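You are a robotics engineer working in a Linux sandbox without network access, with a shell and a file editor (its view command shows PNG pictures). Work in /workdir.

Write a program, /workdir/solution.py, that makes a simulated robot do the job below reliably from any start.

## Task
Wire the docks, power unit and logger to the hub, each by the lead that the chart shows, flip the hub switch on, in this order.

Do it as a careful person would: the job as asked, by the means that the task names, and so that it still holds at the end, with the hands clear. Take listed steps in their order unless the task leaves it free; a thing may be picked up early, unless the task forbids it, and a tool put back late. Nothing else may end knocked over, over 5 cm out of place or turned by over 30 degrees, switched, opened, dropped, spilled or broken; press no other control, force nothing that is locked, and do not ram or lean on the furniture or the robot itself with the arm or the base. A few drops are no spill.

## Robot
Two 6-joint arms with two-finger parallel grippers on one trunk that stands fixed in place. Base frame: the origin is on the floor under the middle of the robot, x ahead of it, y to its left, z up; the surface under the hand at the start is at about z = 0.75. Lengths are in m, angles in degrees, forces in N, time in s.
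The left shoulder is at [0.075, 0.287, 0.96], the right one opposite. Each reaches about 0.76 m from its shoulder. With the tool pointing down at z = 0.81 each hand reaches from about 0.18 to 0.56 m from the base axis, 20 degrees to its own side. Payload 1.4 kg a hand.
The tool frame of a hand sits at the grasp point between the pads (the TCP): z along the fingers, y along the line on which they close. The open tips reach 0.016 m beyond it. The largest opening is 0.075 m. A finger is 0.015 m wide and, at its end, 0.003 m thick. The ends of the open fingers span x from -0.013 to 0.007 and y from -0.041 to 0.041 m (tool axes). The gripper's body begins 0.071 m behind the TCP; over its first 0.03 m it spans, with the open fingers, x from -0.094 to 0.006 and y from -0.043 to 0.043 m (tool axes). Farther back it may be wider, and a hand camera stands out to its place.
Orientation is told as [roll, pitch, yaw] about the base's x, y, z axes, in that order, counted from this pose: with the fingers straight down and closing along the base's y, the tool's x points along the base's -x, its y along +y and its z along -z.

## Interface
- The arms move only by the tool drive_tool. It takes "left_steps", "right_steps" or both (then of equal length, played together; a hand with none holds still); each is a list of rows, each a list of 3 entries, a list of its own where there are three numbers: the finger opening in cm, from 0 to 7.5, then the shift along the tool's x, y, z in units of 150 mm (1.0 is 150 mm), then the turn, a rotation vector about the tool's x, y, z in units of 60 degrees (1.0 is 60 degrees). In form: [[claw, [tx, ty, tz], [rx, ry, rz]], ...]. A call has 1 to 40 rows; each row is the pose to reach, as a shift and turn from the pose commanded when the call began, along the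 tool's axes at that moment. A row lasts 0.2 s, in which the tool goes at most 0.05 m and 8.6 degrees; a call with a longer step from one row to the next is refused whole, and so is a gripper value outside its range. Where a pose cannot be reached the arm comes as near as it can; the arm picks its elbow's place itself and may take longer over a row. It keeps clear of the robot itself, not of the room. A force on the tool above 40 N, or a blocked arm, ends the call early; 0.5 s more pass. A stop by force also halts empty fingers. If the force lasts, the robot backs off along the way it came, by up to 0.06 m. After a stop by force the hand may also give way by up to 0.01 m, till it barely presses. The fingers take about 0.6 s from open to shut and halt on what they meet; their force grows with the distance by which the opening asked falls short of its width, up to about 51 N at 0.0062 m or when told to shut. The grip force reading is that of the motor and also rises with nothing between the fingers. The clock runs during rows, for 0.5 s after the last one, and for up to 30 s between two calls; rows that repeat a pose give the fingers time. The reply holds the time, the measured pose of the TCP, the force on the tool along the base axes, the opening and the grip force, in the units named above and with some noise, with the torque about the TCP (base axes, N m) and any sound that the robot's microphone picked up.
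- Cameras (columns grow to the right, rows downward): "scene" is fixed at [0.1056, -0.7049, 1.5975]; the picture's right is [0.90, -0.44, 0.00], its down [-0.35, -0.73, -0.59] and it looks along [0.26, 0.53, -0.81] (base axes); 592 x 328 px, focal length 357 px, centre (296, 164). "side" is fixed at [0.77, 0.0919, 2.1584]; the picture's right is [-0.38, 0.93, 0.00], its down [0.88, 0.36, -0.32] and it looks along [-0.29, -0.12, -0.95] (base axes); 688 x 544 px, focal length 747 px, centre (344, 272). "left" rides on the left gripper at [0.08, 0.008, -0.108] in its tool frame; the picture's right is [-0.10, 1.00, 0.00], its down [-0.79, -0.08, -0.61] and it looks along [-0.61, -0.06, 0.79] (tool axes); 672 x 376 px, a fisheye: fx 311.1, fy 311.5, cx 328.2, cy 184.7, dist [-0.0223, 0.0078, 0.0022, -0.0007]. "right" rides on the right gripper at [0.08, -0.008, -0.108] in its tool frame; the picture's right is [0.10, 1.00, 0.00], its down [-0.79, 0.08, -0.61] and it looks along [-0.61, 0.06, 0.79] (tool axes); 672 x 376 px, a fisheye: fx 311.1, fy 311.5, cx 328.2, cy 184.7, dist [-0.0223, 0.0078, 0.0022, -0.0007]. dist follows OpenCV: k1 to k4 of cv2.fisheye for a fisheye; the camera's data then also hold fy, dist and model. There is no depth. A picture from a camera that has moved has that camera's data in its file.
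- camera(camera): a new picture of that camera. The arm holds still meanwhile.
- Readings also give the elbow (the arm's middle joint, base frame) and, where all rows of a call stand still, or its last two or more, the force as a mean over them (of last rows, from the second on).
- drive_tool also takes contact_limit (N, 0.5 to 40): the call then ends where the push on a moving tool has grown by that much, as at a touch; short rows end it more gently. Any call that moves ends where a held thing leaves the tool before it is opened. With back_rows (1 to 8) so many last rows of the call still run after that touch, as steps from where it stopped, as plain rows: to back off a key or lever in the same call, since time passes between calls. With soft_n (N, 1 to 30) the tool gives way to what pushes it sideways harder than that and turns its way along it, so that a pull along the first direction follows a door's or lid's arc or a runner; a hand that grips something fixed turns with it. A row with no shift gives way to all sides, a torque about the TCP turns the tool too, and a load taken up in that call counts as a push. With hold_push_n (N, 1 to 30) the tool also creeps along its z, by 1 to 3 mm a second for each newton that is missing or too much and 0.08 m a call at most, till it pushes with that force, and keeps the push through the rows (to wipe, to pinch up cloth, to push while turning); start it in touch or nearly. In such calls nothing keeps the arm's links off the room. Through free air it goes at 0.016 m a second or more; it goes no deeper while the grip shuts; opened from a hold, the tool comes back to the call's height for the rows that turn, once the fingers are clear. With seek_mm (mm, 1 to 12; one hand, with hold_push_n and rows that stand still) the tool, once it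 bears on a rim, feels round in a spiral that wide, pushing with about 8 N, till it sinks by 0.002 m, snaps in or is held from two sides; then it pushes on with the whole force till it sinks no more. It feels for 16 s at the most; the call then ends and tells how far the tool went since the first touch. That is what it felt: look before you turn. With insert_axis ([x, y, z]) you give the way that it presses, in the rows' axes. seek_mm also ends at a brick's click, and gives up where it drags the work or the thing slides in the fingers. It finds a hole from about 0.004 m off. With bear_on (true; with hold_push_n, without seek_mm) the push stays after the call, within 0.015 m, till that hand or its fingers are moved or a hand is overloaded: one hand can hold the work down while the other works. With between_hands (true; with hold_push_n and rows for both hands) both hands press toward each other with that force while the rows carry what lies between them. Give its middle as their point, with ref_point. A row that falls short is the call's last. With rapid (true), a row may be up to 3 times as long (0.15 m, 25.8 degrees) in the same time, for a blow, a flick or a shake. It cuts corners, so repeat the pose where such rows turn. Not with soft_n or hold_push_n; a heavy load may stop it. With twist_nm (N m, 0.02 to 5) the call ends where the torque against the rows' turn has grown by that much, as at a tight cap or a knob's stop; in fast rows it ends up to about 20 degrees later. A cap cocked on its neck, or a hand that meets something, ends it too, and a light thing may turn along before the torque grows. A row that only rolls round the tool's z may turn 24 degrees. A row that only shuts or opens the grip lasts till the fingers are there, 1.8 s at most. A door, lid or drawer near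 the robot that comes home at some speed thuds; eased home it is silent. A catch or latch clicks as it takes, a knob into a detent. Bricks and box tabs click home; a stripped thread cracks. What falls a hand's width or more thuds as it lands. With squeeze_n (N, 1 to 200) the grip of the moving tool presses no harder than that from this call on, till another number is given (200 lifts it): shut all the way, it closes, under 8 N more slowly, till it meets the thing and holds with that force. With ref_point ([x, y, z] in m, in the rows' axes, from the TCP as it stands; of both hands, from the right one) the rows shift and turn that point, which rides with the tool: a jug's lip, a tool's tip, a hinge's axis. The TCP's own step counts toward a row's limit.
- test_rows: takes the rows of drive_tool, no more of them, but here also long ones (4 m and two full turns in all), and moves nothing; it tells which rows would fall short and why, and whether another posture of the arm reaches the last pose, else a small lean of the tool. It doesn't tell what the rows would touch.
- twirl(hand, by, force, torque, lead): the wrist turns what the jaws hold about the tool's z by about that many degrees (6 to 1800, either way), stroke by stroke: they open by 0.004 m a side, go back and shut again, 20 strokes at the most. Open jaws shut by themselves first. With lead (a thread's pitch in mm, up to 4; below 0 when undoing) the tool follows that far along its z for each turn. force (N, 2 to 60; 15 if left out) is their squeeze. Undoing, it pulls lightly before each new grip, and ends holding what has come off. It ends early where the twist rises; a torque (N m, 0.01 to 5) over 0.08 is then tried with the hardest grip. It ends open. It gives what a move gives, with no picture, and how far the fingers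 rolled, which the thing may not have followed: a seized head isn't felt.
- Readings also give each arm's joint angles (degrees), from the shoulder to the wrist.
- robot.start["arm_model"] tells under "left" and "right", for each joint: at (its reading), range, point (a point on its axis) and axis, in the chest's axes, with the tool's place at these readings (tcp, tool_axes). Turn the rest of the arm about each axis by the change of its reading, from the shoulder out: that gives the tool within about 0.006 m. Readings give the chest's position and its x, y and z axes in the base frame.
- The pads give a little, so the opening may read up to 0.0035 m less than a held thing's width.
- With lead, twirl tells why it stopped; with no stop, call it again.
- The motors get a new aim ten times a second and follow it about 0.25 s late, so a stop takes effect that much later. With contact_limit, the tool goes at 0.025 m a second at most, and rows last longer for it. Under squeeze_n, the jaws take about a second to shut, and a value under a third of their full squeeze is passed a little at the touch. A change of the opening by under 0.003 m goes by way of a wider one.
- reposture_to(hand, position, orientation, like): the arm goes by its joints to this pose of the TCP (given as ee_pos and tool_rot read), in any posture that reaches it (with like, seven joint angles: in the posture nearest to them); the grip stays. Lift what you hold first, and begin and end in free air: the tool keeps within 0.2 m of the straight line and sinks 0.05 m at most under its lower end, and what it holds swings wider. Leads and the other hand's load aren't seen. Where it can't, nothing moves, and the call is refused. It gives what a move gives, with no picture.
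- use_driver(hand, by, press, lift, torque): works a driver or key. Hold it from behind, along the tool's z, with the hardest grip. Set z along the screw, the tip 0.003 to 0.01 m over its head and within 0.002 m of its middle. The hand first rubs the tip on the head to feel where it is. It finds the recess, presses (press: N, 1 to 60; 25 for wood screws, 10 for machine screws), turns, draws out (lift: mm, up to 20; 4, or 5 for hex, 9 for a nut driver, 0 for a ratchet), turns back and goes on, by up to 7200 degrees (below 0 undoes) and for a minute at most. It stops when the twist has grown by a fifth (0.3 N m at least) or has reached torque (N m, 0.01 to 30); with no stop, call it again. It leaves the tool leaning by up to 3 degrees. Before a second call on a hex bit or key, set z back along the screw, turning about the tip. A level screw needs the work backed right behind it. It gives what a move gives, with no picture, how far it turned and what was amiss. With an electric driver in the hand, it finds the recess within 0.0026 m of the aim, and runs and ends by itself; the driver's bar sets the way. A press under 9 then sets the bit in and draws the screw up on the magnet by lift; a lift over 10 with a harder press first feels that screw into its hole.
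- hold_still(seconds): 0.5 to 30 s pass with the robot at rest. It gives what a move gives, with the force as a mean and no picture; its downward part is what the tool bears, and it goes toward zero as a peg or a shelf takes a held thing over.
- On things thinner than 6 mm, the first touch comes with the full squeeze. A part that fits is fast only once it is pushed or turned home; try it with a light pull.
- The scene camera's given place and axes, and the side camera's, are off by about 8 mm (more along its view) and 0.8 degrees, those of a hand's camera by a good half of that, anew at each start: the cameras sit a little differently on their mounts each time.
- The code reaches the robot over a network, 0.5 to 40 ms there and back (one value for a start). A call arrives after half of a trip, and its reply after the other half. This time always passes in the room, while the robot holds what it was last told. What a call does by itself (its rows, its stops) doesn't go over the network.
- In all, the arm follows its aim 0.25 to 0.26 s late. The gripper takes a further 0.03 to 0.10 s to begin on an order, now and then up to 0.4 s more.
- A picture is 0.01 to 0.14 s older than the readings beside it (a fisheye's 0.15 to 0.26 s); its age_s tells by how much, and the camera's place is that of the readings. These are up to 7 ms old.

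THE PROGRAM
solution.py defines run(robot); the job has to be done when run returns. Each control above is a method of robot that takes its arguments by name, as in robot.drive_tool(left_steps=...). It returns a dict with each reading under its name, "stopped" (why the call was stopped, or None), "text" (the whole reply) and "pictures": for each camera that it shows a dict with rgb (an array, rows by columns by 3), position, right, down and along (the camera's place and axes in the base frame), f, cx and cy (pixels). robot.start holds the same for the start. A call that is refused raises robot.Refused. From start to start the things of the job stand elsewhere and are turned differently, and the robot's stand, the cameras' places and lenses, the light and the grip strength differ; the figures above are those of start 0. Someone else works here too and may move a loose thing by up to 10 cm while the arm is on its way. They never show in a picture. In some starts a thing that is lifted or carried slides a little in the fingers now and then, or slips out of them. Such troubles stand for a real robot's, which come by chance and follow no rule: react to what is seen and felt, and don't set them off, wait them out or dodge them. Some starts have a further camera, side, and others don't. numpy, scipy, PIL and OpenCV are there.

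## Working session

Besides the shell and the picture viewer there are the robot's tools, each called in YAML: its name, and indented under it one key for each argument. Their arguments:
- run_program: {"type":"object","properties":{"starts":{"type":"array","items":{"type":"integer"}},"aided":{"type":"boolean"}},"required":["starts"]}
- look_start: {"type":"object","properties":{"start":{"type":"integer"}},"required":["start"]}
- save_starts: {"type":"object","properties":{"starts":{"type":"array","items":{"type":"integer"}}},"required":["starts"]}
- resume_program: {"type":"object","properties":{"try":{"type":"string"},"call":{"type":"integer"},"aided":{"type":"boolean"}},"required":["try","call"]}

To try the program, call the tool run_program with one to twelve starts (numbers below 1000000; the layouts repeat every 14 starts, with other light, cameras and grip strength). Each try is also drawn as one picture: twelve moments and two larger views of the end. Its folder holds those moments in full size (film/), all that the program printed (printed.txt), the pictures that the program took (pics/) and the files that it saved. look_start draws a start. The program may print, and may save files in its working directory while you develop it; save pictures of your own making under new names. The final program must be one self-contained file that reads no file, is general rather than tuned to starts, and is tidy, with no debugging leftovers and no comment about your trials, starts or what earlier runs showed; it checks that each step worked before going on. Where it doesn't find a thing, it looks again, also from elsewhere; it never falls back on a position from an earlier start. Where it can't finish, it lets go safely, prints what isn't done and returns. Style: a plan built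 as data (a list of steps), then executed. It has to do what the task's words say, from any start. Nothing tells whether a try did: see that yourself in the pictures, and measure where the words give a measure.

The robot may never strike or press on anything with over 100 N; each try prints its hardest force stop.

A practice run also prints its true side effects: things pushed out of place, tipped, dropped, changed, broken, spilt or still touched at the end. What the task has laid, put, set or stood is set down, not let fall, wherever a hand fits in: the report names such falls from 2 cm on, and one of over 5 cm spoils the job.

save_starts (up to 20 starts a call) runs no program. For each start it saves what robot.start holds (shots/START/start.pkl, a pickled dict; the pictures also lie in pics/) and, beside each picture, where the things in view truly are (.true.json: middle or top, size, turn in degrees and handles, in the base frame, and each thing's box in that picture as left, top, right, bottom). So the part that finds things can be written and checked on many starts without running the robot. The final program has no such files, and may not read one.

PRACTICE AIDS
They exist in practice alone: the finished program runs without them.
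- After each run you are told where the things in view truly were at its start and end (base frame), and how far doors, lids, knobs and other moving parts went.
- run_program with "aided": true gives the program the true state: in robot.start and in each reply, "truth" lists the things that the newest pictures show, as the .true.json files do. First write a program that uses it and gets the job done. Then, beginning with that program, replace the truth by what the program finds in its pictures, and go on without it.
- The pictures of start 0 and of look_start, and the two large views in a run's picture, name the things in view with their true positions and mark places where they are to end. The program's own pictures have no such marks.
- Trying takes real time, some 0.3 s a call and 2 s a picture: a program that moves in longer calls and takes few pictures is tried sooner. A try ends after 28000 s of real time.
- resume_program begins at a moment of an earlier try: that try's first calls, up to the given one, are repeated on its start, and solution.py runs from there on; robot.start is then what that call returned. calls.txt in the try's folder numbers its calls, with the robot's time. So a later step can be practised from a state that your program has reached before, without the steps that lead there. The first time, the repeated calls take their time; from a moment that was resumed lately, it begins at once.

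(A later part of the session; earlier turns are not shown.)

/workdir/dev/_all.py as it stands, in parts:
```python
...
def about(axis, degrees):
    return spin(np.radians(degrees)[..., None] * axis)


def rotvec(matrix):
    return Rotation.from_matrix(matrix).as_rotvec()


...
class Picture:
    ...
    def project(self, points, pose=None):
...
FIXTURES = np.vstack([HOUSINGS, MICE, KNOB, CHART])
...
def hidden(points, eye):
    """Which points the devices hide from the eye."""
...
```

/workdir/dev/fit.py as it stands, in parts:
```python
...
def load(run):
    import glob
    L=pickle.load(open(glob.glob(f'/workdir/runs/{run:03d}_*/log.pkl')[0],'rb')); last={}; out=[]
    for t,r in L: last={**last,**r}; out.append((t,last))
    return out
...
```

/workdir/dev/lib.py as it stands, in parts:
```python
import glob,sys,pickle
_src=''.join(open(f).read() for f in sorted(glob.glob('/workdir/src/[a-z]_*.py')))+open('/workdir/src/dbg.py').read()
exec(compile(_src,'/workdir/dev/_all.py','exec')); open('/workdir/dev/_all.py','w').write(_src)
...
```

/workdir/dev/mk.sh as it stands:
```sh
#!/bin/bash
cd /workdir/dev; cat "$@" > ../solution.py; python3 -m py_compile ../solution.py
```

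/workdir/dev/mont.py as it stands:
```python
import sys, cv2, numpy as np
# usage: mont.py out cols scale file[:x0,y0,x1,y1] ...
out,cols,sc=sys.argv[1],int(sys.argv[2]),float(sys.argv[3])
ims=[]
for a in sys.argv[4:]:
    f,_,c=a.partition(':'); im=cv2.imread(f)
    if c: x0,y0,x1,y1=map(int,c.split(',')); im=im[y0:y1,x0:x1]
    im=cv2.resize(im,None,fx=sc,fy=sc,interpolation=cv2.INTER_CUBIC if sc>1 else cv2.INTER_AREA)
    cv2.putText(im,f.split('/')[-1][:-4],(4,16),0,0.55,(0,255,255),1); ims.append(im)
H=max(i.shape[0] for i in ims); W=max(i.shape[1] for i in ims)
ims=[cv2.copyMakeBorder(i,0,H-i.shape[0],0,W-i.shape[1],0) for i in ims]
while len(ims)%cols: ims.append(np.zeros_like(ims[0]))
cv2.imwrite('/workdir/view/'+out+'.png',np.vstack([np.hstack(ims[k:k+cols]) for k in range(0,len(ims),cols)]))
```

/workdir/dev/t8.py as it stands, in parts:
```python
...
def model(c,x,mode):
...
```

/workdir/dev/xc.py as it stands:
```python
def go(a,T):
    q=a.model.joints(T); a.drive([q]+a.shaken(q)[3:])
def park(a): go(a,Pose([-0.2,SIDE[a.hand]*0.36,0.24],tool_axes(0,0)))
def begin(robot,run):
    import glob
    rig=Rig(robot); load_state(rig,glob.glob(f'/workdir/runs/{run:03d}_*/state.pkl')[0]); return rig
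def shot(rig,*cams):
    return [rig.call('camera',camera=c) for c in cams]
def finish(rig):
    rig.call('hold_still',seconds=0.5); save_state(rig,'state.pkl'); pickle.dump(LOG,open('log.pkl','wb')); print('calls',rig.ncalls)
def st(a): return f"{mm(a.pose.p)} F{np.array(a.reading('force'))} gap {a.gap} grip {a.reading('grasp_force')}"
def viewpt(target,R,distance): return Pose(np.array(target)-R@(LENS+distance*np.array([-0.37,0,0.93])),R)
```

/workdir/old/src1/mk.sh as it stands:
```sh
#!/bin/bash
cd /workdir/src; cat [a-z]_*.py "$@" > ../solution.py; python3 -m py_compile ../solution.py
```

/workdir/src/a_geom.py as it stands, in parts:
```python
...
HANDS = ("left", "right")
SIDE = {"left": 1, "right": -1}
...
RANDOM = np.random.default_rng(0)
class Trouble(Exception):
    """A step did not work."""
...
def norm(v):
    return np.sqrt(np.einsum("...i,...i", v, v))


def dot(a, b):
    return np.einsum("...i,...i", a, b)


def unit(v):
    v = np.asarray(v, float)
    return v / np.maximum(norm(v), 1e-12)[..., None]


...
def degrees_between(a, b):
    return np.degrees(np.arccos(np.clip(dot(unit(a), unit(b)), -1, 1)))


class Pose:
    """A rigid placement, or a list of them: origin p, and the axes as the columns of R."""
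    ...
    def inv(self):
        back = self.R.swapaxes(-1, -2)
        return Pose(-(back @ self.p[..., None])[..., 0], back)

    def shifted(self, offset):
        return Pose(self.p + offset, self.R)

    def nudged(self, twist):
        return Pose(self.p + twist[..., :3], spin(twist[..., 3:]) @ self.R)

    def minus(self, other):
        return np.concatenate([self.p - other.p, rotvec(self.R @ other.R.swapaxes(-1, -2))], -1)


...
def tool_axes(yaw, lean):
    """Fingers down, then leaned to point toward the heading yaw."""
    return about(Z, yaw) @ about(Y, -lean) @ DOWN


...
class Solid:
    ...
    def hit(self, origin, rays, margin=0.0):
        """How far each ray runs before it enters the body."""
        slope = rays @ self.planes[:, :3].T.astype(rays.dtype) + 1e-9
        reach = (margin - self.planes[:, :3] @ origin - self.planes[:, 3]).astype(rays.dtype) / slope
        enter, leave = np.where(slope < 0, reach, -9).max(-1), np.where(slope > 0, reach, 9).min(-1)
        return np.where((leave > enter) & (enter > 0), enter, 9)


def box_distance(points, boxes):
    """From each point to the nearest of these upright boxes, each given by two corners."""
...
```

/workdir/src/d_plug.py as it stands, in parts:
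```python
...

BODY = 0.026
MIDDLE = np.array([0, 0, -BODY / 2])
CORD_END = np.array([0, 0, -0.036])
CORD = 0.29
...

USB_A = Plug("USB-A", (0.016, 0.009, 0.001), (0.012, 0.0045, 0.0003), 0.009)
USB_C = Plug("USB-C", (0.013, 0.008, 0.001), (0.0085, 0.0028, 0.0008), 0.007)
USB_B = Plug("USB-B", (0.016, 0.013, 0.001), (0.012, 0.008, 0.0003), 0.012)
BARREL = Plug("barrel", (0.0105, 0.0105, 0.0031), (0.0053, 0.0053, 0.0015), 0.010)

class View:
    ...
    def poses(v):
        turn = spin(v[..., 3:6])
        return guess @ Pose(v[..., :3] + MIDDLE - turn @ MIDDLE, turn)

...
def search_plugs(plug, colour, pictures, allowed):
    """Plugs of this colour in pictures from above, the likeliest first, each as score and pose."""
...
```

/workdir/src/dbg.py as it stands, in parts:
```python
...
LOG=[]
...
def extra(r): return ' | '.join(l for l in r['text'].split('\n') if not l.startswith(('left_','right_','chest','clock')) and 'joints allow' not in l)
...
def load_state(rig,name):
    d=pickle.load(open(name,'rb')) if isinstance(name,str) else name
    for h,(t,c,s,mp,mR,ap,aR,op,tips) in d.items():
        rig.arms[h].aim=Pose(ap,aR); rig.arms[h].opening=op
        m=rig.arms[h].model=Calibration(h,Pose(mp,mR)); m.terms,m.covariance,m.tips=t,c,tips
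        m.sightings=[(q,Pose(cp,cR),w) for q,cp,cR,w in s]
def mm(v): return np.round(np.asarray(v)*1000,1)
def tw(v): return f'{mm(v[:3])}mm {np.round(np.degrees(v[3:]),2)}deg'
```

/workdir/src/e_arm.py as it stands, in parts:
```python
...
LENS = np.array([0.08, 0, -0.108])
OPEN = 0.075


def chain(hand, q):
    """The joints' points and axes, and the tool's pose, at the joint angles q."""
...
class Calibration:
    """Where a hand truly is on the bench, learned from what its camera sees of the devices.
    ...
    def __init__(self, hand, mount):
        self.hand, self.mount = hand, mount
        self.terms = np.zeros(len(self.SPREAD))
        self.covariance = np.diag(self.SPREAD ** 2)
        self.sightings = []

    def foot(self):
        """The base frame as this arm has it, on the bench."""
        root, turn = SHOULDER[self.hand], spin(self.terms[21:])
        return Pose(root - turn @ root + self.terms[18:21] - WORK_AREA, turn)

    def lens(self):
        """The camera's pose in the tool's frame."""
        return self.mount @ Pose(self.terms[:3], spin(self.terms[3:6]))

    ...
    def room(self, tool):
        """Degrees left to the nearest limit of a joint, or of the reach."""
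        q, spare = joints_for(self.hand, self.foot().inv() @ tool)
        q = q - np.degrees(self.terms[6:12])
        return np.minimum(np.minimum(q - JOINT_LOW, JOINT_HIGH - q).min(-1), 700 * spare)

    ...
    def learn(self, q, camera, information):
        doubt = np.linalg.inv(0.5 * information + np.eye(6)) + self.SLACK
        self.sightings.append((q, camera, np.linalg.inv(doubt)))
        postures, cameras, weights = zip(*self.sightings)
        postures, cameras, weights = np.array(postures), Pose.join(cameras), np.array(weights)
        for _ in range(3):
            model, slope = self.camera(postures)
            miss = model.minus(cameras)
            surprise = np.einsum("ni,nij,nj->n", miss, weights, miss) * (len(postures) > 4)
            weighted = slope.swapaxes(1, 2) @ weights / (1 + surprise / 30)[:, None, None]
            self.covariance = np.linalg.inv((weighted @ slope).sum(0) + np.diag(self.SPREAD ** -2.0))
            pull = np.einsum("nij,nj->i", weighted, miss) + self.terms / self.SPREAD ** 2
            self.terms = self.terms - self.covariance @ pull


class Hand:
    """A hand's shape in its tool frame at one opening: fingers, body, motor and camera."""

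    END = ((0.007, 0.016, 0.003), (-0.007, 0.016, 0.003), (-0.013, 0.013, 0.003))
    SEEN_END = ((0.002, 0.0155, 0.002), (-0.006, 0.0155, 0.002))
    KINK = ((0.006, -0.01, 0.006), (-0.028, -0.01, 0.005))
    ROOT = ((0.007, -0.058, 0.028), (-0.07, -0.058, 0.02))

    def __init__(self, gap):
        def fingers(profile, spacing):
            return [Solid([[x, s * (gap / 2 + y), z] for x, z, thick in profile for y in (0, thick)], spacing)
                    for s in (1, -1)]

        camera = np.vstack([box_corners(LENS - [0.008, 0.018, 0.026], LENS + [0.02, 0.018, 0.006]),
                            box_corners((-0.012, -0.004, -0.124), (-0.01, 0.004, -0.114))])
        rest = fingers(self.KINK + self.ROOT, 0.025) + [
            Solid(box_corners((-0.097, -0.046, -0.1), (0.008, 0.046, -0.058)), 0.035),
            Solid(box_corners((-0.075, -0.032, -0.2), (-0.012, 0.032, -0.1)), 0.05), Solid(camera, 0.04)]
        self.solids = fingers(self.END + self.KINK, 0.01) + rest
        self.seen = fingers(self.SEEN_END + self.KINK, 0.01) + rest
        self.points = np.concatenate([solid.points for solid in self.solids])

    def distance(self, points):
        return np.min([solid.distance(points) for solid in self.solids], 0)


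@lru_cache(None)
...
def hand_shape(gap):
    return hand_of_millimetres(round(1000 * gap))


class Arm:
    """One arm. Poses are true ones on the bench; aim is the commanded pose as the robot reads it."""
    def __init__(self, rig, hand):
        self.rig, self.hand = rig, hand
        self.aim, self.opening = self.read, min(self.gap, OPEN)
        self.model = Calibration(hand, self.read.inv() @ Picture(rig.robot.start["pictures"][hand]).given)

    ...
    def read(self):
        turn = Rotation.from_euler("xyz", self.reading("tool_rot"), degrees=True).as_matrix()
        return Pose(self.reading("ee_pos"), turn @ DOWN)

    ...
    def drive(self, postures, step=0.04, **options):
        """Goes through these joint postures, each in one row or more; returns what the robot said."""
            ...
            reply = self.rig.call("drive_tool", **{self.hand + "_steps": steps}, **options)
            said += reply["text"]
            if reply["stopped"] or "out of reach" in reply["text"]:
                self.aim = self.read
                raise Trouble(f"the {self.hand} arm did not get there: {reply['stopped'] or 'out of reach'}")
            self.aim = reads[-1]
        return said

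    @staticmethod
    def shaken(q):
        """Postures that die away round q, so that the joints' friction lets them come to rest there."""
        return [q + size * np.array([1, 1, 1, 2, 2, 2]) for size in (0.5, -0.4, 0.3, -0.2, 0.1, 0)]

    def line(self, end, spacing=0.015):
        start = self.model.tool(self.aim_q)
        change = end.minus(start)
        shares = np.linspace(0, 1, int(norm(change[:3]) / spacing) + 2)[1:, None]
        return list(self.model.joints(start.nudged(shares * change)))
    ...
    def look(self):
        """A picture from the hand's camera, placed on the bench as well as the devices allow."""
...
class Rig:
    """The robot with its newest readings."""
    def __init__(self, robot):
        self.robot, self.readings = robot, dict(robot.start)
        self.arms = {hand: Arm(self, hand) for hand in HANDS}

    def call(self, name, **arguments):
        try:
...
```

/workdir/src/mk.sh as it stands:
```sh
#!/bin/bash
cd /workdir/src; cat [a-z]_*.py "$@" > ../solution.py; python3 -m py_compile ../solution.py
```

View /workdir/view/a.png

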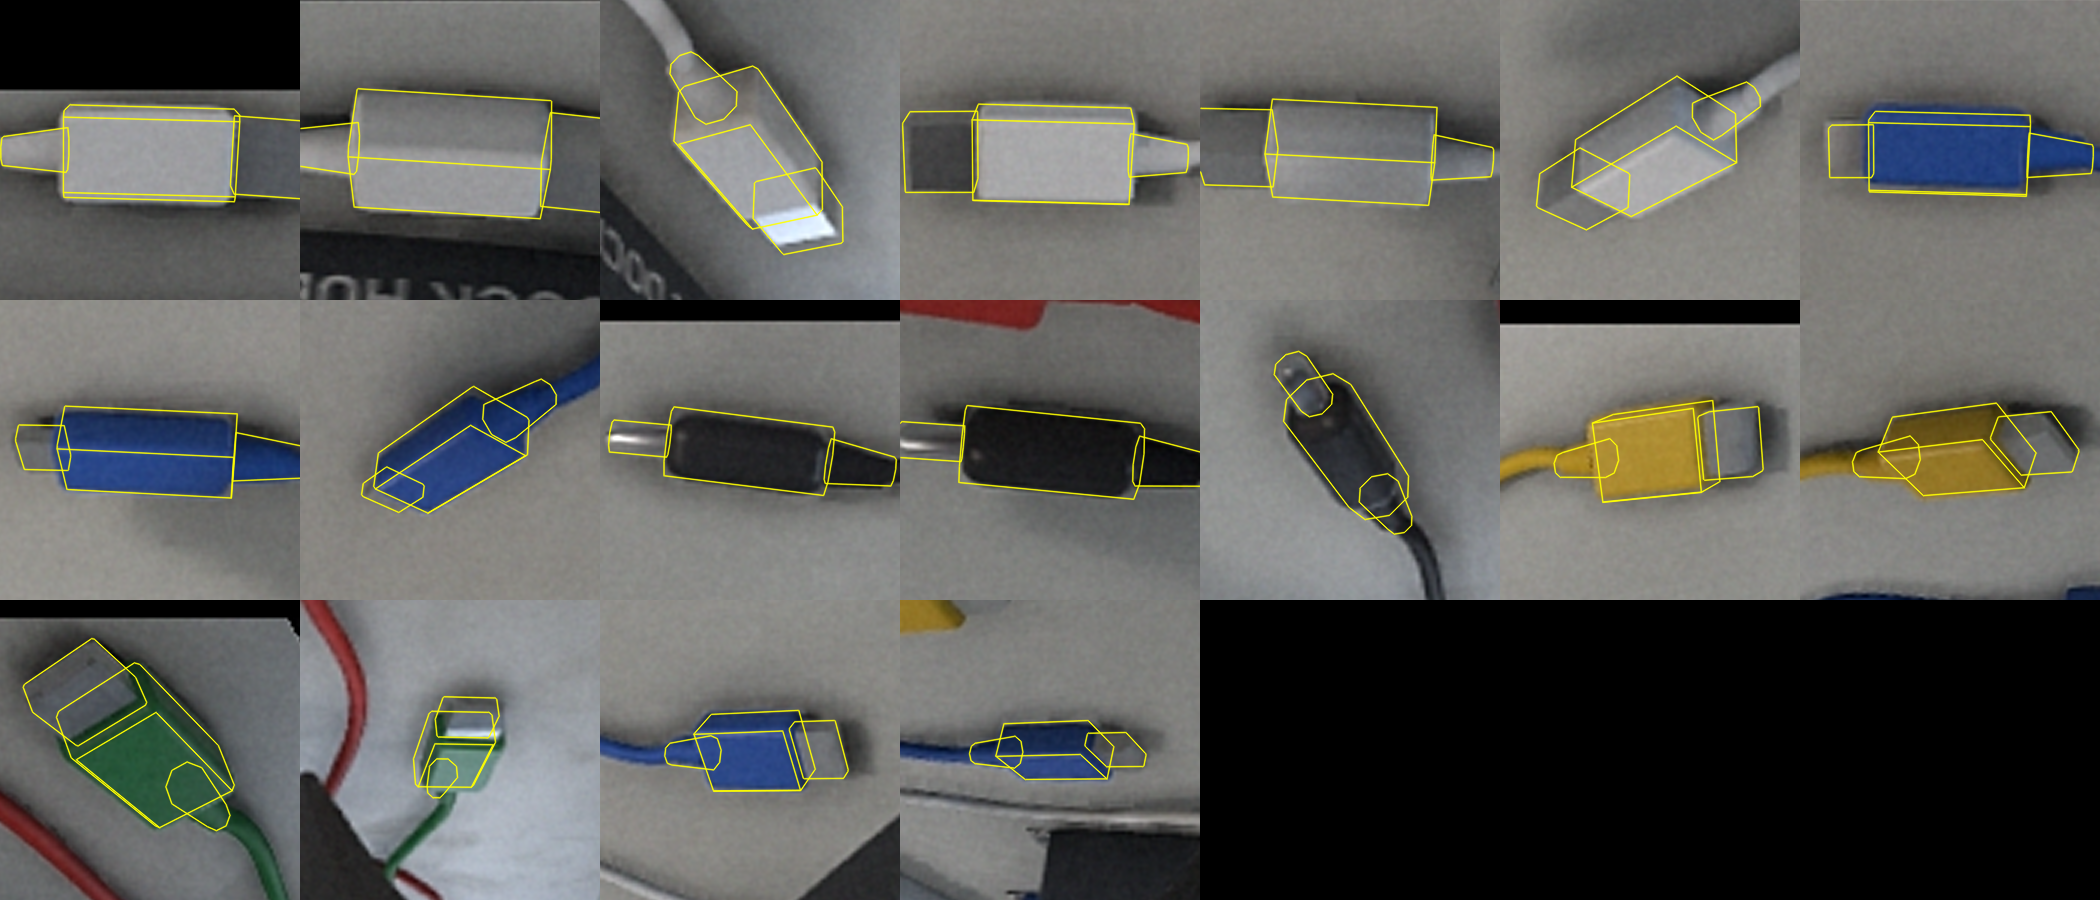

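```bash
cd /workdir; python3 - <<'EOF'
p='src/d_plug.py'; s=open(p).read()
s=s.replace("BODY = 0.026","BODY = 0.025").replace("CORD_END = np.array([0, 0, -0.036])","CORD_END = np.array([0, 0, -0.035])")
s=s.replace('(0.016, 0.009, 0.001), (0.012, 0.0045, 0.0003), 0.009)','(0.0158, 0.0086, 0.0007), (0.012, 0.0045, 0.0003), 0.0095)')
s=s.replace('(0.013, 0.008, 0.001), (0.0085','(0.0127, 0.008, 0.0006), (0.0085').replace('(0.016, 0.013, 0.001)','(0.0147, 0.012, 0.0008)').replace('(0.0105, 0.0105, 0.0031)','(0.0107, 0.0107, 0.0031)')
open(p,'w').write(s)

p='src/e_arm.py'; s=open(p).read()
s=s.replace('''OPEN = 0.075
''','''GAZE = np.array([-0.37, 0, 0.93])
FINGERTIP = np.array([0.0056, 0.0016, 0.0124])
TRUNK = np.array([[-0.2, -0.42, 0, 0.115, 0.42, 0.9], [-0.05, -0.05, 0, 0.05, 0.05, 2]])
OPEN = 0.075
''')
s=s.replace('''        self.sightings = []

''','''        self.sightings, self.tips = [], (np.zeros((0, len(self.terms))), np.zeros(0))

''')
s=s.replace('''        self.sightings.append((q, camera, np.linalg.inv(doubt)))
        postures''','''        self.sightings.append((q, camera, np.linalg.inv(doubt)))
        self.solve()

    def learn_tips(self, pictures, gap):
        """Ties the camera to the fingertips, which stay dark in all its pictures while the rest changes."""
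        light, picture = np.exp(np.max([picture.log.mean(-1) for picture in pictures], 0)), pictures[0]
        tips = (FINGERTIP + gap / 2 * Y) * [[1, 1, 1], [1, -1, 1]]
        expected, found = picture.project(tips, self.lens()), []
        for x, y in np.rint(expected).astype(int) - 14:
            patch = cv2.resize(light[y:y + 29, x:x + 29], None, fx=4, fy=4, interpolation=cv2.INTER_CUBIC)
            dark = patch < (np.percentile(patch, 5) + np.percentile(patch[:40], 30)) / 2
            labels = cv2.connectedComponents(dark.astype(np.uint8))[1]
            rows, columns = np.nonzero(labels == np.bincount(labels[dark]).argmax())
            found.append(np.array([columns[rows < rows.min() + 8].mean(), rows.min()]) / 4 + [x, y] - 0.375)
        miss = (found - expected).ravel()
        print('tips', miss.round(1))  #D
        if np.abs(miss).max() < 10 and np.abs(miss[:2] - miss[2:]).max() < 4:
            moved = (self.lens() @ Pose().nudged(1e-5 * np.eye(6))).inv() @ tips
            slope = np.zeros((4, len(self.terms)))
            slope[:, :6] = (picture.project(moved, Pose()) - expected).reshape(6, 4).T / 1e-5
            self.tips = slope / 0.8, (miss + slope @ self.terms) / 0.8
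            self.solve()

    def solve(self):
        tip_slope, tip_places = self.tips
        prior = np.diag(self.SPREAD ** -2.0) + tip_slope.T @ tip_slope
        postures''')
s=s.replace('''            self.covariance = np.linalg.inv((weighted @ slope).sum(0) + np.diag(self.SPREAD ** -2.0))
            pull = np.einsum("nij,nj->i", weighted, miss) + self.terms / self.SPREAD ** 2
''','''            self.covariance = np.linalg.inv((weighted @ slope).sum(0) + prior)
            pull = np.einsum("nij,nj->i", weighted, miss) + prior @ self.terms - tip_places @ tip_slope
''')
s=s.replace('''        self.points = np.concatenate([solid.points for solid in self.solids])
''','''        self.points = np.concatenate([solid.points for solid in self.solids])
        self.balls = np.array([[x, s * y, z, radius] for s in (1, -1) for x, y, z, radius in (
            (-0.004, gap / 2 + 0.002, 0.004, 0.013), (-0.015, gap / 2 + 0.004, -0.022, 0.021),
            (-0.028, gap / 2 + 0.008, -0.048, 0.028), (-0.018, 0.022, -0.08, 0.033), (-0.072, 0.022, -0.08, 0.033))]
            + [[-0.044, 0, -0.125, 0.04], [-0.044, 0, -0.17, 0.042], [0.03, 0, -0.12, 0.02], [0.085, 0, -0.117, 0.028]])
''')
s=s.replace('''        self.model = Calibration(hand, self''','''        self.load = None
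        self.model = Calibration(hand, self''')
s=s.replace('''    @staticmethod
    def shaken(q):''','''    def balls(self, q):
        """Balls that cover the hand and the arm: their middles and radii."""
        joints, _, tool = chain(self.hand, q + np.degrees(self.model.terms[6:12]))
        hand = hand_shape(max(self.opening, 0.012)).balls
        links = [joints[..., a, :] + share * (joints[..., a + 1, :] - joints[..., a, :])
                 for a, share in ((3, 0), (2, 0.75), (2, 0.5), (2, 0.25), (2, 0), (1, 0.5), (1, 0))]
        middles = np.concatenate([tool @ hand[:, :3], np.stack(links, -2)], -2)
        return self.model.foot() @ middles, np.concatenate([hand[:, 3], np.full(len(links), 0.045)])

    def risk(self, q, alone=False):
        """A cost for nearing the table, the devices, the robot itself and the standing leads; over 10 is a touch."""
        middles, radii = self.balls(q)
        gaps = np.minimum(middles[..., 2], box_distance(middles, self.rig.boxes))
        gaps[..., :-4] = np.minimum(gaps[..., :-4], box_distance(self.model.foot().inv() @ middles[..., :-4, :], TRUNK))
        if not alone:
            gaps = np.minimum(gaps, ball_distance(middles, *self.other.balls(self.other.q)))
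        near = np.maximum(0.03 - (gaps - radii).min(-1), 0) / 0.03
        snag = np.maximum(0.01 + radii - ball_distance(middles, self.rig.cords, 0), 0).max(-1)
        return 10 * near ** 3 + 60 * snag

    def travel(self, tool):
        """Goes to a pose through free air, by the best of many ways."""
        start, goal, count = self.aim_q, self.model.joints(tool), 100
        shares = (RANDOM.uniform(0, 0.5, (count, 2)) + [0, 0.5])[..., None]
        detour = RANDOM.normal([-0.02, 0, 0.05], 0.05, (count, 1, 3)) + RANDOM.normal(0, 0.025, (count, 2, 3))
        vias = self.model.tool(start + shares * (goal - start))
        vias = vias.shifted(detour * np.linspace(0, 1.5, count)[:, None, None])
        ways = np.concatenate([np.tile(start, (count, 1, 1)), self.model.joints(vias), np.tile(goal, (count, 1, 1))], 1)
        path = np.linspace(ways[:, :-1], ways[:, 1:], 7, axis=2).reshape(count, -1, 6)
        risks, tools = self.risk(path), self.model.tool(path)
        if self.load:
            risks = risks + self.load.strain(tools @ self.load.pose)
        lengths = norm(np.diff(tools.p, axis=1)) + 0.002 * np.abs(np.diff(path, axis=1)).max(-1)
        worst = risks.max(1) - risks[0, [0, -1]].max()
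        costs = (lengths * (3 + 10 * risks[:, 1:])).sum(1) + worst + 99 * (self.model.room(vias).min(1) < 1)
        best = costs.argmin()
        note(self.hand, 'travel', mm(tool.p), best, round(costs[best], 1), risks[best, [0, -1]].round(1), round(risks[best].max(), 1))  #D
        if worst[best] > 1 and risks[best].max() > 10:
            raise Trouble(f"the {self.hand} arm has no free way")
        self.drive([*ways[best, 1:], *self.shaken(goal)[3:]], 0.03 if self.load else 0.04)

    def viewpoint(self, target, distance, liking):
        """The free pose with the target in plain view that is best by liking, which judges many such poses."""
        turns = tool_axes(RANDOM.uniform(-150, 150, 2500), RANDOM.uniform(-40, 70, 2500))
        tools = Pose(target - turns @ (LENS + distance * GAZE), turns)
        tools = tools[self.model.room(tools) > 4]
        q, eyes = self.model.joints(tools), tools @ LENS
        other = self.other.pose.inv()
        blocked = hidden(np.tile(target, (len(q), 1)), eyes) + np.any(
            [solid.hit(other @ target, unit(eyes - target) @ other.R.T) < distance
             for solid in hand_shape(self.other.gap).seen], 0)
        costs = self.risk(q) + 5 * blocked + 0.005 * np.abs(q - self.aim_q).max(-1) - liking(tools)
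        return (costs.min(), tools[costs.argmin()]) if len(q) else (np.inf, None)

    @staticmethod
    def shaken(q):''')
s=s.replace('''        self.arms = {hand: Arm(self, hand) for hand in HANDS}
''','''        self.arms = {hand: Arm(self, hand) for hand in HANDS}
        self.boxes, self.cords = FIXTURES, np.array([[0, 0, -1.0]])
''')
open(p,'w').write(s)
p='src/a_geom.py'; s=open(p).read()
s=s.rstrip('\n')+'''


def ball_distance(points, middles, radii):
    """From each point to the nearest of these balls."""
    squares = dot(points, points)[..., None] - 2 * points @ middles.swapaxes(-1, -2) + dot(middles, middles)[..., None, :]
    return (np.sqrt(np.maximum(squares, 0)) - radii).min(-1)


'''
open(p,'w').write(s)
p='src/dbg.py'; s=open(p).read()
s+='''

T0=time.time()
def note(*a):
    with open('notes.txt','a') as f: print(f'[{len(LOG)} {time.time()-T0:.0f}s]',*a,file=f)
'''
open(p,'w').write(s)
EOF
cat > dev/x1.py <<'EOF'
def steep(tools): return 3*(tools.R@GAZE)[:,2]*-1+np.abs(tools.y[:,1])
def run(robot):
    t0=time.time()
    rig=Rig(robot)
    for h in HANDS: park(rig.arms[h])
    pics={}
    for h in HANDS:
        a=rig.arms[h]; s=SIDE[h]; P=[]
        for x,y,z,yaw,lean in[(-.09,.06,.18,0,12),(-.04,.12,.13,-20,10),(-.05,.1,.1,0,30),(-.03,.05,.09,-40,35),(0,.1,.1,-70,25),(-.02,.05,.1,20,35),(-.12,.05,.12,-10,15)]:
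            T=Pose([x,s*y,z],tool_axes(s*yaw,lean)); room=a.model.room(T)
            if room<3: note('skip',h,x,y,z,room); continue
            go(a,T); p=a.look(); P.append(p); note(h,round(room),p.quality,tw(p.pose.minus(p.guess)))
        m=a.model; note(mm(m.terms[:3]),np.degrees(m.terms[3:18]).round(2),mm(m.terms[18:21]))
        S=[]
        for y in (0.02,0.2,0.38):
            c,T=a.viewpoint(np.array([-0.16,s*y,0]),0.35,steep)
            a.travel(T); p=a.look(); S.append(p); note('survey',c,p.quality,tw(p.pose.minus(p.guess)))
        m.learn_tips(P+S,a.gap); note(mm(m.terms[:3]),np.degrees(m.terms[3:18]).round(2),mm(m.terms[18:21]))
        for col,plug in {'left':(('red',USB_A),('black',BARREL)),'right':(('blue',USB_C),('white',USB_B))}[h]:
            f=search_plugs(plug,col,S,lambda p:(p[...,0]<0.1)&(p[...,0]>-0.3)&(abs(p[...,1])<0.6))
            note(col,[(round(s),mm(p@MIDDLE).tolist()) for s,p in f])
            for sc,pose in f[:2]:
                seen=[]
                for k in range(2):
                    def liking(t):
                        d=t.R@GAZE
                        return -2*d[:,2]-np.maximum(d[:,1],0)+sum(np.minimum(degrees_between(d,e),45)/15 for e in seen)
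                    c,T=a.viewpoint(pose@MIDDLE,0.19,liking)
                    if T is None: continue
                    seen.append(T.R@GAZE); a.travel(T); p=a.look(); note('close',c,p.quality,tw(p.pose.minus(p.guess)))
        a.travel(Pose([-0.2,s*0.36,0.24],tool_axes(0,0)))
    finish(rig); print('time',time.time()-t0)
EOF
src/mk.sh dbg.py ../dev/xc.py ../dev/x1.py
```

```text
(no output)
```

run_program:
  starts: [0,3,8,12]

```text
start 0: the program crashed; ended at 63 s after 35 calls; force stops 0; side effects: none; picture: runs/020_start0/film.png
truly, at the start (base frame, m): red lead middle [0.281, 0.067, 0.752]; red plug middle [0.269, -0.095, 0.754], turned 171.0 degrees; red plug middle [0.273, 0.229, 0.754], turned 2.0 degrees; yellow lead middle [0.307, -0.35, 0.752]; yellow plug middle [0.306, -0.185, 0.754], turned 1.0 degrees; yellow plug middle [0.31, -0.514, 0.754], turned -179.0 degrees; green lead middle [0.294, 0.172, 0.754]; green plug middle [0.256, 0.012, 0.755], turned 166.0 degrees; green plug middle [0.333, 0.331, 0.754], turned -14.0 degrees; blue lead middle [0.386, -0.348, 0.752]; blue plug middle [0.379, -0.184, 0.754], turned 2.0 degrees; blue plug middle [0.391, -0.512, 0.754], turned -178.0 degrees; black lead middle [0.319, 0.084, 0.753]; black plug middle [0.31, -0.081, 0.755], turned 177.0 degrees; black plug middle [0.329, 0.249, 0.755], turned -3.0 degrees; white lead middle [0.43, -0.282, 0.753]
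truly, at the end (base frame, m): red lead middle [0.281, 0.067, 0.752]; red plug middle [0.269, -0.095, 0.754], turned 171.0 degrees; red plug middle [0.273, 0.229, 0.754], turned 2.0 degrees; yellow lead middle [0.307, -0.35, 0.752]; yellow plug middle [0.306, -0.185, 0.754], turned 1.0 degrees; yellow plug middle [0.31, -0.514, 0.754], turned -179.0 degrees; green lead middle [0.294, 0.172, 0.754]; green plug middle [0.256, 0.012, 0.755], turned 166.0 degrees; green plug middle [0.333, 0.331, 0.754], turned -14.0 degrees; blue lead middle [0.386, -0.348, 0.752]; blue plug middle [0.379, -0.184, 0.754], turned 2.0 degrees; blue plug middle [0.391, -0.512, 0.754], turned -178.0 degrees; black lead middle [0.319, 0.084, 0.753]; black plug middle [0.31, -0.081, 0.755], turned 177.0 degrees; black plug middle [0.329, 0.249, 0.755], turned -3.0 degrees; white lead middle [0.43, -0.282, 0.753]
tips [ 4.8 -2.9  4.1 -3.3]
Traceback (most recent call last):
  File "solution.py", line 1005, in run
    seen.append(T.R@GAZE); a.travel(T); p=a.look(); note('close',c,p.quality,tw(p.pose.minus(p.guess)))
                           ~~~~~~~~^^^
  File "solution.py", line 835, in travel
    self.drive([*ways[best, 1:], *self.shaken(goal)[3:]], 0.03 if self.load else 0.04)
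    ~~~~~~~~~~^^^^^^^^^^^^^^^^^^^^^^^^^^^^^^^^^^^^^^^^^^^^^^^^^^^^^^^^^^^^^^^^^^^^^^^^
  File "solution.py", line 792, in drive
    raise Trouble(f"the {self.hand} arm did not get there: {reply['stopped'] or 'out of reach'}")
<run_path>.Trouble: the left arm did not get there: out of reach

start 3: the program ran to its end; ended at 140 s after 77 calls; force stops 0; side effects: none; picture: runs/020_start3/film.png
truly, at the start (base frame, m): red lead middle [0.354, 0.172, 0.752]; red plug middle [0.367, 0.008, 0.754], turned -175.0 degrees; red plug middle [0.34, 0.335, 0.754], turned 5.0 degrees; yellow lead middle [0.245, -0.224, 0.752]; yellow plug middle [0.236, -0.059, 0.754], turned 3.0 degrees; yellow plug middle [0.255, -0.388, 0.754], turned -177.0 degrees; green lead middle [0.319, 0.243, 0.752]; green plug middle [0.339, 0.08, 0.754], turned -166.0 degrees; green plug middle [0.316, 0.406, 0.754], turned 0.0 degrees; blue lead middle [0.319, -0.28, 0.752]; blue plug middle [0.336, -0.116, 0.754], turned -6.0 degrees; blue plug middle [0.301, -0.443, 0.754], turned 174.0 degrees; black lead middle [0.288, 0.192, 0.753]; black plug middle [0.303, 0.027, 0.755], turned -174.0 degrees; black plug middle [0.274, 0.356, 0.755], turned 7.0 degrees; white lead middle [0.409, -0.264, 0.753]
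truly, at the end (base frame, m): red lead middle [0.354, 0.172, 0.752]; red plug middle [0.367, 0.008, 0.754], turned -175.0 degrees; red plug middle [0.34, 0.335, 0.754], turned 5.0 degrees; yellow lead middle [0.245, -0.224, 0.752]; yellow plug middle [0.236, -0.059, 0.754], turned 3.0 degrees; yellow plug middle [0.255, -0.388, 0.754], turned -177.0 degrees; green lead middle [0.319, 0.243, 0.752]; green plug middle [0.339, 0.08, 0.754], turned -166.0 degrees; green plug middle [0.316, 0.406, 0.754], turned 0.0 degrees; blue lead middle [0.319, -0.28, 0.752]; blue plug middle [0.336, -0.116, 0.754], turned -6.0 degrees; blue plug middle [0.301, -0.443, 0.754], turned 174.0 degrees; black lead middle [0.288, 0.192, 0.753]; black plug middle [0.303, 0.027, 0.755], turned -174.0 degrees; black plug middle [0.274, 0.356, 0.755], turned 7.0 degrees; white lead middle [0.409, -0.264, 0.753]
tips [ 2.6  0.6  1.1 -0.2]
tips [ 1.1 -0.5  0.2  0.5]
calls 77
time 139.7303009033203

start 8: the program crashed; ended at 57 s after 31 calls; force stops 0; side effects: none; picture: runs/020_start8/film.png
truly, at the start (base frame, m): red lead middle [0.29, 0.063, 0.752]; red plug middle [0.308, -0.1, 0.754], turned -173.0 degrees; red plug middle [0.271, 0.226, 0.754], turned 6.0 degrees; yellow lead middle [0.236, -0.393, 0.752]; yellow plug middle [0.272, -0.232, 0.754], turned -12.0 degrees; yellow plug middle [0.202, -0.553, 0.754], turned 168.0 degrees; green lead middle [0.333, 0.218, 0.752]; green plug middle [0.387, 0.063, 0.754], turned -161.0 degrees; green plug middle [0.281, 0.373, 0.754], turned 19.0 degrees; blue lead middle [0.209, -0.232, 0.753]; blue plug middle [0.177, -0.071, 0.754], turned 11.0 degrees; blue plug middle [0.241, -0.393, 0.755], turned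 -168.0 degrees; black lead middle [0.261, 0.131, 0.753]; black plug middle [0.282, -0.033, 0.755], turned -175.0 degrees; black plug middle [0.234, 0.294, 0.755], turned 10.0 degrees; white lead middle [0.325, -0.333, 0.753]
truly, at the end (base frame, m): red lead middle [0.29, 0.063, 0.752]; red plug middle [0.308, -0.1, 0.754], turned -173.0 degrees; red plug middle [0.271, 0.226, 0.754], turned 6.0 degrees; yellow lead middle [0.236, -0.393, 0.752]; yellow plug middle [0.272, -0.232, 0.754], turned -12.0 degrees; yellow plug middle [0.202, -0.553, 0.754], turned 168.0 degrees; green lead middle [0.333, 0.218, 0.752]; green plug middle [0.387, 0.063, 0.754], turned -161.0 degrees; green plug middle [0.281, 0.373, 0.754], turned 19.0 degrees; blue lead middle [0.209, -0.232, 0.753]; blue plug middle [0.177, -0.071, 0.754], turned 11.0 degrees; blue plug middle [0.241, -0.393, 0.755], turned -168.0 degrees; black lead middle [0.261, 0.131, 0.753]; black plug middle [0.282, -0.033, 0.755], turned -175.0 degrees; black plug middle [0.234, 0.294, 0.755], turned 10.0 degrees; white lead middle [0.325, -0.333, 0.753]
tips [1.  1.9 0.7 1.6]
Traceback (most recent call last):
  File "solution.py", line 1005, in run
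    seen.append(T.R@GAZE); a.travel(T); p=a.look(); note('close',c,p.quality,tw(p.pose.minus(p.guess)))
                           ~~~~~~~~^^^
  File "solution.py", line 835, in travel
    self.drive([*ways[best, 1:], *self.shaken(goal)[3:]], 0.03 if self.load else 0.04)
    ~~~~~~~~~~^^^^^^^^^^^^^^^^^^^^^^^^^^^^^^^^^^^^^^^^^^^^^^^^^^^^^^^^^^^^^^^^^^^^^^^^
  File "solution.py", line 792, in drive
    raise Trouble(f"the {self.hand} arm did not get there: {reply['stopped'] or 'out of reach'}")
<run_path>.Trouble: the left arm did not get there: out of reach

start 12: the program ran to its end; ended at 128 s after 73 calls; force stops 0; side effects: none; picture: runs/020_start12/film.png
truly, at the start (base frame, m): red lead middle [0.249, 0.04, 0.752]; red plug middle [0.255, -0.125, 0.754], turned -178.0 degrees; red plug middle [0.242, 0.204, 0.754], turned 2.0 degrees; yellow lead middle [0.196, -0.388, 0.752]; yellow plug middle [0.214, -0.224, 0.754], turned -6.0 degrees; yellow plug middle [0.18, -0.551, 0.754], turned 174.0 degrees; green lead middle [0.187, 0.042, 0.752]; green plug middle [0.178, -0.123, 0.754], turned 177.0 degrees; green plug middle [0.198, 0.206, 0.754], turned -3.0 degrees; blue lead middle [0.319, -0.441, 0.752]; blue plug middle [0.273, -0.283, 0.754], turned 15.0 degrees; blue plug middle [0.362, -0.599, 0.754], turned -164.0 degrees; black lead middle [0.353, 0.099, 0.753]; black plug middle [0.324, -0.064, 0.755], turned 170.0 degrees; black plug middle [0.382, 0.262, 0.755], turned -10.0 degrees; white lead middle [0.308, -0.346, 0.754]
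truly, at the end (base frame, m): red lead middle [0.249, 0.04, 0.752]; red plug middle [0.255, -0.125, 0.754], turned -178.0 degrees; red plug middle [0.242, 0.204, 0.754], turned 2.0 degrees; yellow lead middle [0.196, -0.388, 0.752]; yellow plug middle [0.214, -0.224, 0.754], turned -6.0 degrees; yellow plug middle [0.18, -0.551, 0.754], turned 174.0 degrees; green lead middle [0.187, 0.042, 0.752]; green plug middle [0.178, -0.123, 0.754], turned 177.0 degrees; green plug middle [0.198, 0.206, 0.754], turned -3.0 degrees; blue lead middle [0.319, -0.441, 0.752]; blue plug middle [0.273, -0.283, 0.754], turned 15.0 degrees; blue plug middle [0.362, -0.599, 0.754], turned -164.0 degrees; black lead middle [0.353, 0.099, 0.753]; black plug middle [0.324, -0.064, 0.755], turned 170.0 degrees; black plug middle [0.382, 0.262, 0.755], turned -10.0 degrees; white lead middle [0.308, -0.346, 0.754]
tips [ 0.2 -0.2  1.1  1.1]
tips [-0.7 -2.5 -1.5 -2.6]
calls 73
time 123.33337259292603
```

```bash
cd /workdir/runs; ls -d 020*; cut -c1-170 020_start8/notes.txt
```

```text
020_start0
020_start12
020_start3
020_start8
[4 12s] left 19 (136, 0.8) [83.1 19.3 -6.3]mm [-2.55  2.49  3.49]deg
[6 17s] left 35 (113, 0.85) [ 0.3 -2.9  0.2]mm [ 0.06 -0.01  0.07]deg
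[8 21s] left 44 (106, 0.76) [-0.6  1.4 -0.1]mm [-0.29 -0.04 -0.19]deg
[10 25s] left 61 (74, 0.67) [-1.4 -0.7 -0. ]mm [-0.11  0.08 -0.24]deg
[12 28s] left 56 (78, 0.84) [ 0.3 -1.7  0.1]mm [ 0.28  0.17 -0.05]deg
[14 31s] left 34 (65, 0.56) [ 0.4  0.4 -0.7]mm [-0.12  0.02 -0.05]deg
[16 34s] left 39 (89, 0.76) [-0.1  1.1  0.2]mm [0.08 0.11 0.22]deg
[16 34s] [1.6 3.  9.2] [ 0.07 -0.05 -0.26 -0.51  0.86  0.25 -0.31 -2.96  3.19  0.   -0.01 -0.03  0.06  0.08 -0.  ] [72.4 25.3 -1.1]
[16 34s] left travel [-143.8   28.8  222.3] 3 0.5 [0. 0.] 0.0
[18 37s] survey -3.7035395259909647 (78, 0.93) [-1.2 -0.9  1.4]mm [-0.3  -0.19 -0.17]deg
[18 37s] left travel [-148.7  202.5  222.8] 1 0.7 [0. 0.] 0.0
[20 40s] survey -3.793646560469859 (92, 0.84) [0.9 0.3 1.5]mm [-0.1  -0.46  0.16]deg
[20 40s] left travel [-155.1  380.6  223. ] 1 0.8 [0. 0.] 0.0
[22 42s] survey -3.785552224301982 (97, 0.84) [-0.6 -0.   0.2]mm [-0.1   0.03 -0.1 ]deg
[22 42s] [ 1.1  0.3 10. ] [-0.02  0.02 -0.3  -0.58  0.85 -0.59 -0.39 -3.02  3.02  0.    0.03  0.03  0.54  0.08  0.  ] [71.4 26.2  2. ]
[22 43s] red [(141, [-80.5, -10.2, 4.6]), (86, [-117.4, 317.2, 4.7])]
[22 43s] left travel [-53.3   3.7  66.8] 12 1.8 [0. 0.] 0.0
[24 48s] close -1.6252102691000525 (53, 0.72) [ 0.8  0.2 -0.4]mm [-0.11 -0.04  0.08]deg
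[24 48s] left travel [-95.9   2.1  71.1] 2 0.4 [0. 0.] 0.0
[26 51s] close -4.123983767580876 (75, 0.77) [-0.3  0.2 -0.8]mm [-0.1 -0.   0. ]deg
[26 51s] left travel [-94.6 299.4  67.8] 21 1.1 [0. 0.] 0.0
[28 54s] close -1.8227825156591468 (0, 0.0) [0. 0. 0.]mm [0. 0. 0.]deg
[28 54s] left travel [-125.7  337.    70.7] 1 0.4 [0. 0.] 0.0
[30 57s] close -4.011918783337961 (70, 0.75) [-0.4 -0.2 -0.1]mm [ 0.27 -0.14 -0.05]deg
[30 58s] black [(137, [-106.6, 57.1, 6.1]), (108, [-253.0, 228.1, 16.1]), (86, [-249.7, 211.0, 19.5]), (78, [-235.5, 368.5, 107.3])]
[30 59s] left travel [-125.1   44.3   71.7] 1 1.3 [0. 0.] 0.0
```

```bash
cd /workdir/runs; tail -n 2 020_start8/calls.txt | cut -c1-600; tail -n 2 020_start0/calls.txt | cut -c1-600; tail -n 4 020_start0/notes.txt; ls 020_start8/film; python3 ../dev/mont.py a 3 1 $(ls 020_start8/film/* | tail -n 3) $(ls 020_start0/film/* | tail -n 3)
```

```text
30 52.3 s camera
31 57.2 s drive_tool
34 58.8 s camera
35 63.0 s drive_tool
[32 59s] close -1.791216376875671 (38, 0.78) [ 0.7 -0.5  0.4]mm [-0.05 -0.03 -0.04]deg
[32 59s] left travel [-179.1  349.2   71.6] 1 0.3 [0. 0.] 0.0
[34 62s] close -4.171497032277968 (40, 0.71) [0.3 0.1 0.6]mm [ 0.02 -0.02  0.02]deg
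[34 62s] left travel [-205.1   -6.8   68.2] 17 1.6 [0. 0.] 0.0
00_0s.png
01_5s.png
02_13s.png
03_20s.png
04_26s.png
05_32s.png
06_32s.png
07_37s.png
08_42s.png
09_49s.png
10_57s.png
11_57s.png
```

View /workdir/view/a.png

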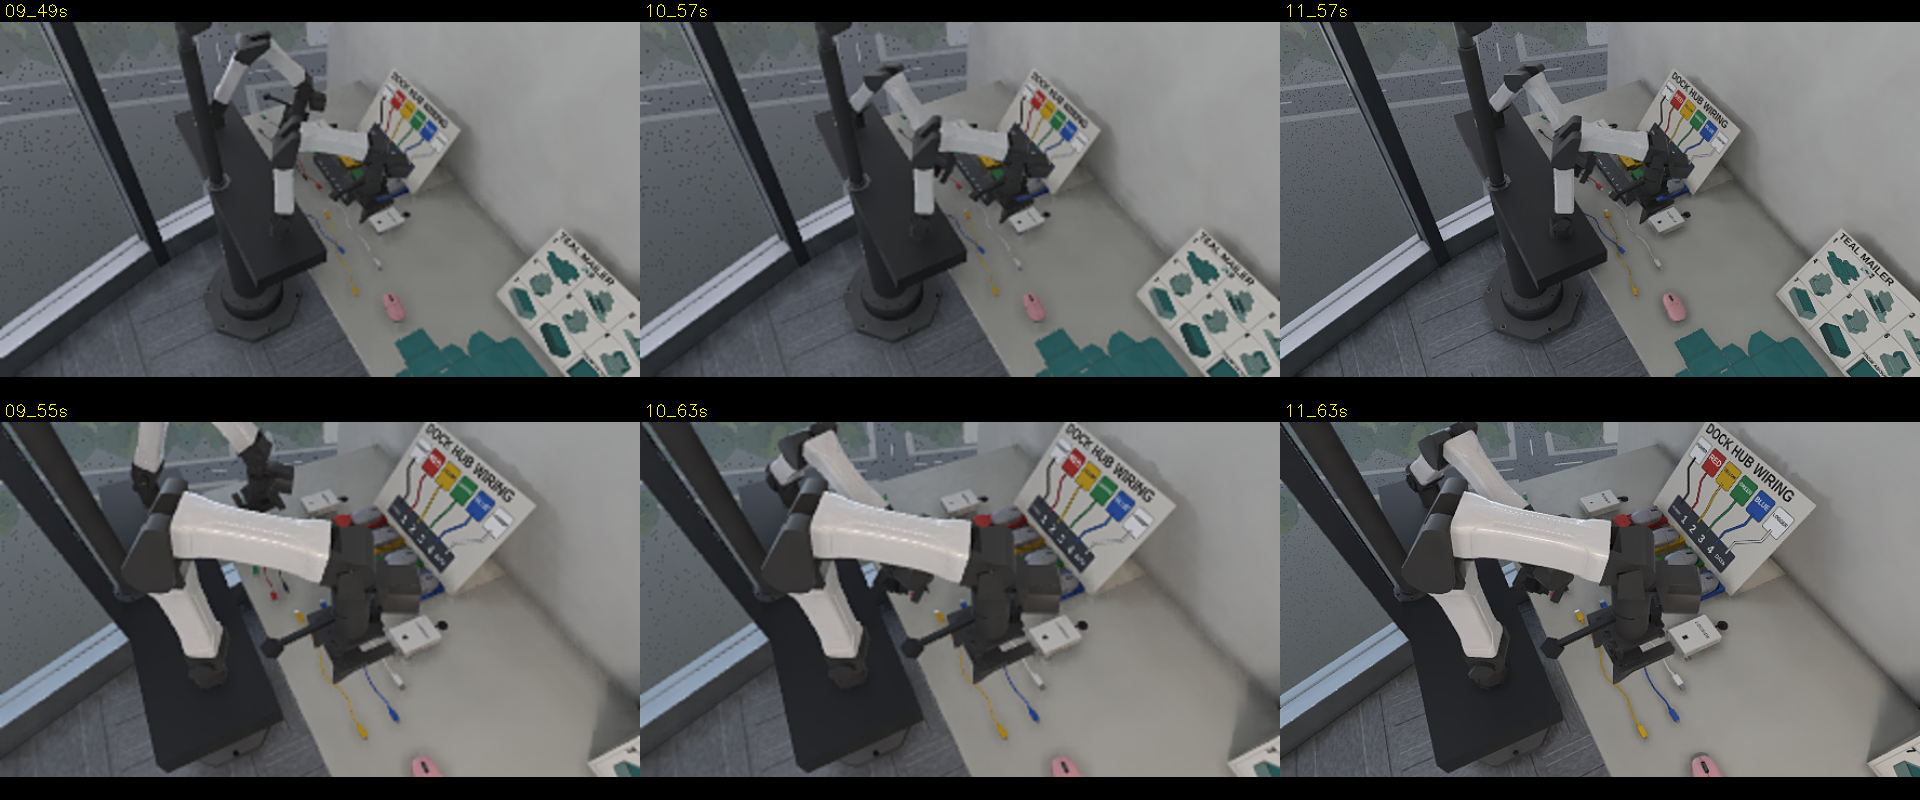

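```bash
cd /workdir; cat >> dev/xc.py <<'EOF'
def guarded(f):
    def run(robot):
        try: f(robot)
        finally:
            pickle.dump(LOG,open('log.pkl','wb'))
            if LOG: note('last:',extra(LOG[-1][2]))
    return run
EOF
cat > dev/x2.py <<'EOF'
@guarded
def run(robot):
    rig=Rig(robot); load_state(rig,'/workdir/dev/state0.pkl')
    for a in rig.arms.values(): a.aim=a.read; a.model.tips=(np.zeros((0,24)),np.zeros(0))
    for h in HANDS: park(rig.arms[h])
    a=rig.arms['left']; go(a,Pose([-0.12,0.15,0.15],tool_axes(0,10))); out=[]
    n=0
    while n<260:
        T=Pose(RANDOM.uniform([-0.32,-0.1,0.0],[0.0,0.45,0.25]),tool_axes(RANDOM.uniform(-150,150),RANDOM.uniform(-50,80))@about(Z,RANDOM.normal()*50))
        if a.model.room(T)<2: continue
        q=a.model.joints(T); n+=1
        reads=chain('left',np.linspace(a.aim_q,q,13)[1:])[2]; steps=a.aim.inv()@reads
        steps=[[7.5,list(p/0.15),list(t/60)] for p,t in zip(steps.p,np.degrees(rotvec(steps.R)))]
        try: r=robot.test_rows(left_steps=steps)['text']
        except robot.Refused as e: r='REF '+str(e)
        out.append((q,a.aim_q,r))
    pickle.dump(out,open('probe.pkl','wb'))
EOF
src/mk.sh dbg.py ../dev/xc.py ../dev/x2.py
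```

```text
(no output)
```

run_program:
  starts: [0]

```text
start 0: the program ran to its end; ended at 11 s after 263 calls; force stops 0; side effects: none; picture: runs/021_start0/film.png
truly, at the start (base frame, m): red lead middle [0.281, 0.067, 0.752]; red plug middle [0.269, -0.095, 0.754], turned 171.0 degrees; red plug middle [0.273, 0.229, 0.754], turned 2.0 degrees; yellow lead middle [0.307, -0.35, 0.752]; yellow plug middle [0.306, -0.185, 0.754], turned 1.0 degrees; yellow plug middle [0.31, -0.514, 0.754], turned -179.0 degrees; green lead middle [0.294, 0.172, 0.754]; green plug middle [0.256, 0.012, 0.755], turned 166.0 degrees; green plug middle [0.333, 0.331, 0.754], turned -14.0 degrees; blue lead middle [0.386, -0.348, 0.752]; blue plug middle [0.379, -0.184, 0.754], turned 2.0 degrees; blue plug middle [0.391, -0.512, 0.754], turned -178.0 degrees; black lead middle [0.319, 0.084, 0.753]; black plug middle [0.31, -0.081, 0.755], turned 177.0 degrees; black plug middle [0.329, 0.249, 0.755], turned -3.0 degrees; white lead middle [0.43, -0.282, 0.753]
truly, at the end (base frame, m): red lead middle [0.281, 0.067, 0.752]; red plug middle [0.269, -0.095, 0.754], turned 171.0 degrees; red plug middle [0.273, 0.229, 0.754], turned 2.0 degrees; yellow lead middle [0.307, -0.35, 0.752]; yellow plug middle [0.306, -0.185, 0.754], turned 1.0 degrees; yellow plug middle [0.31, -0.514, 0.754], turned -179.0 degrees; green lead middle [0.294, 0.172, 0.754]; green plug middle [0.256, 0.012, 0.755], turned 166.0 degrees; green plug middle [0.333, 0.331, 0.754], turned -14.0 degrees; blue lead middle [0.386, -0.348, 0.752]; blue plug middle [0.379, -0.184, 0.754], turned 2.0 degrees; blue plug middle [0.391, -0.512, 0.754], turned -178.0 degrees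; black lead middle [0.319, 0.084, 0.753]; black plug middle [0.31, -0.081, 0.755], turned 177.0 degrees; black plug middle [0.329, 0.249, 0.755], turned -3.0 degrees; white lead middle [0.43, -0.282, 0.753]
```

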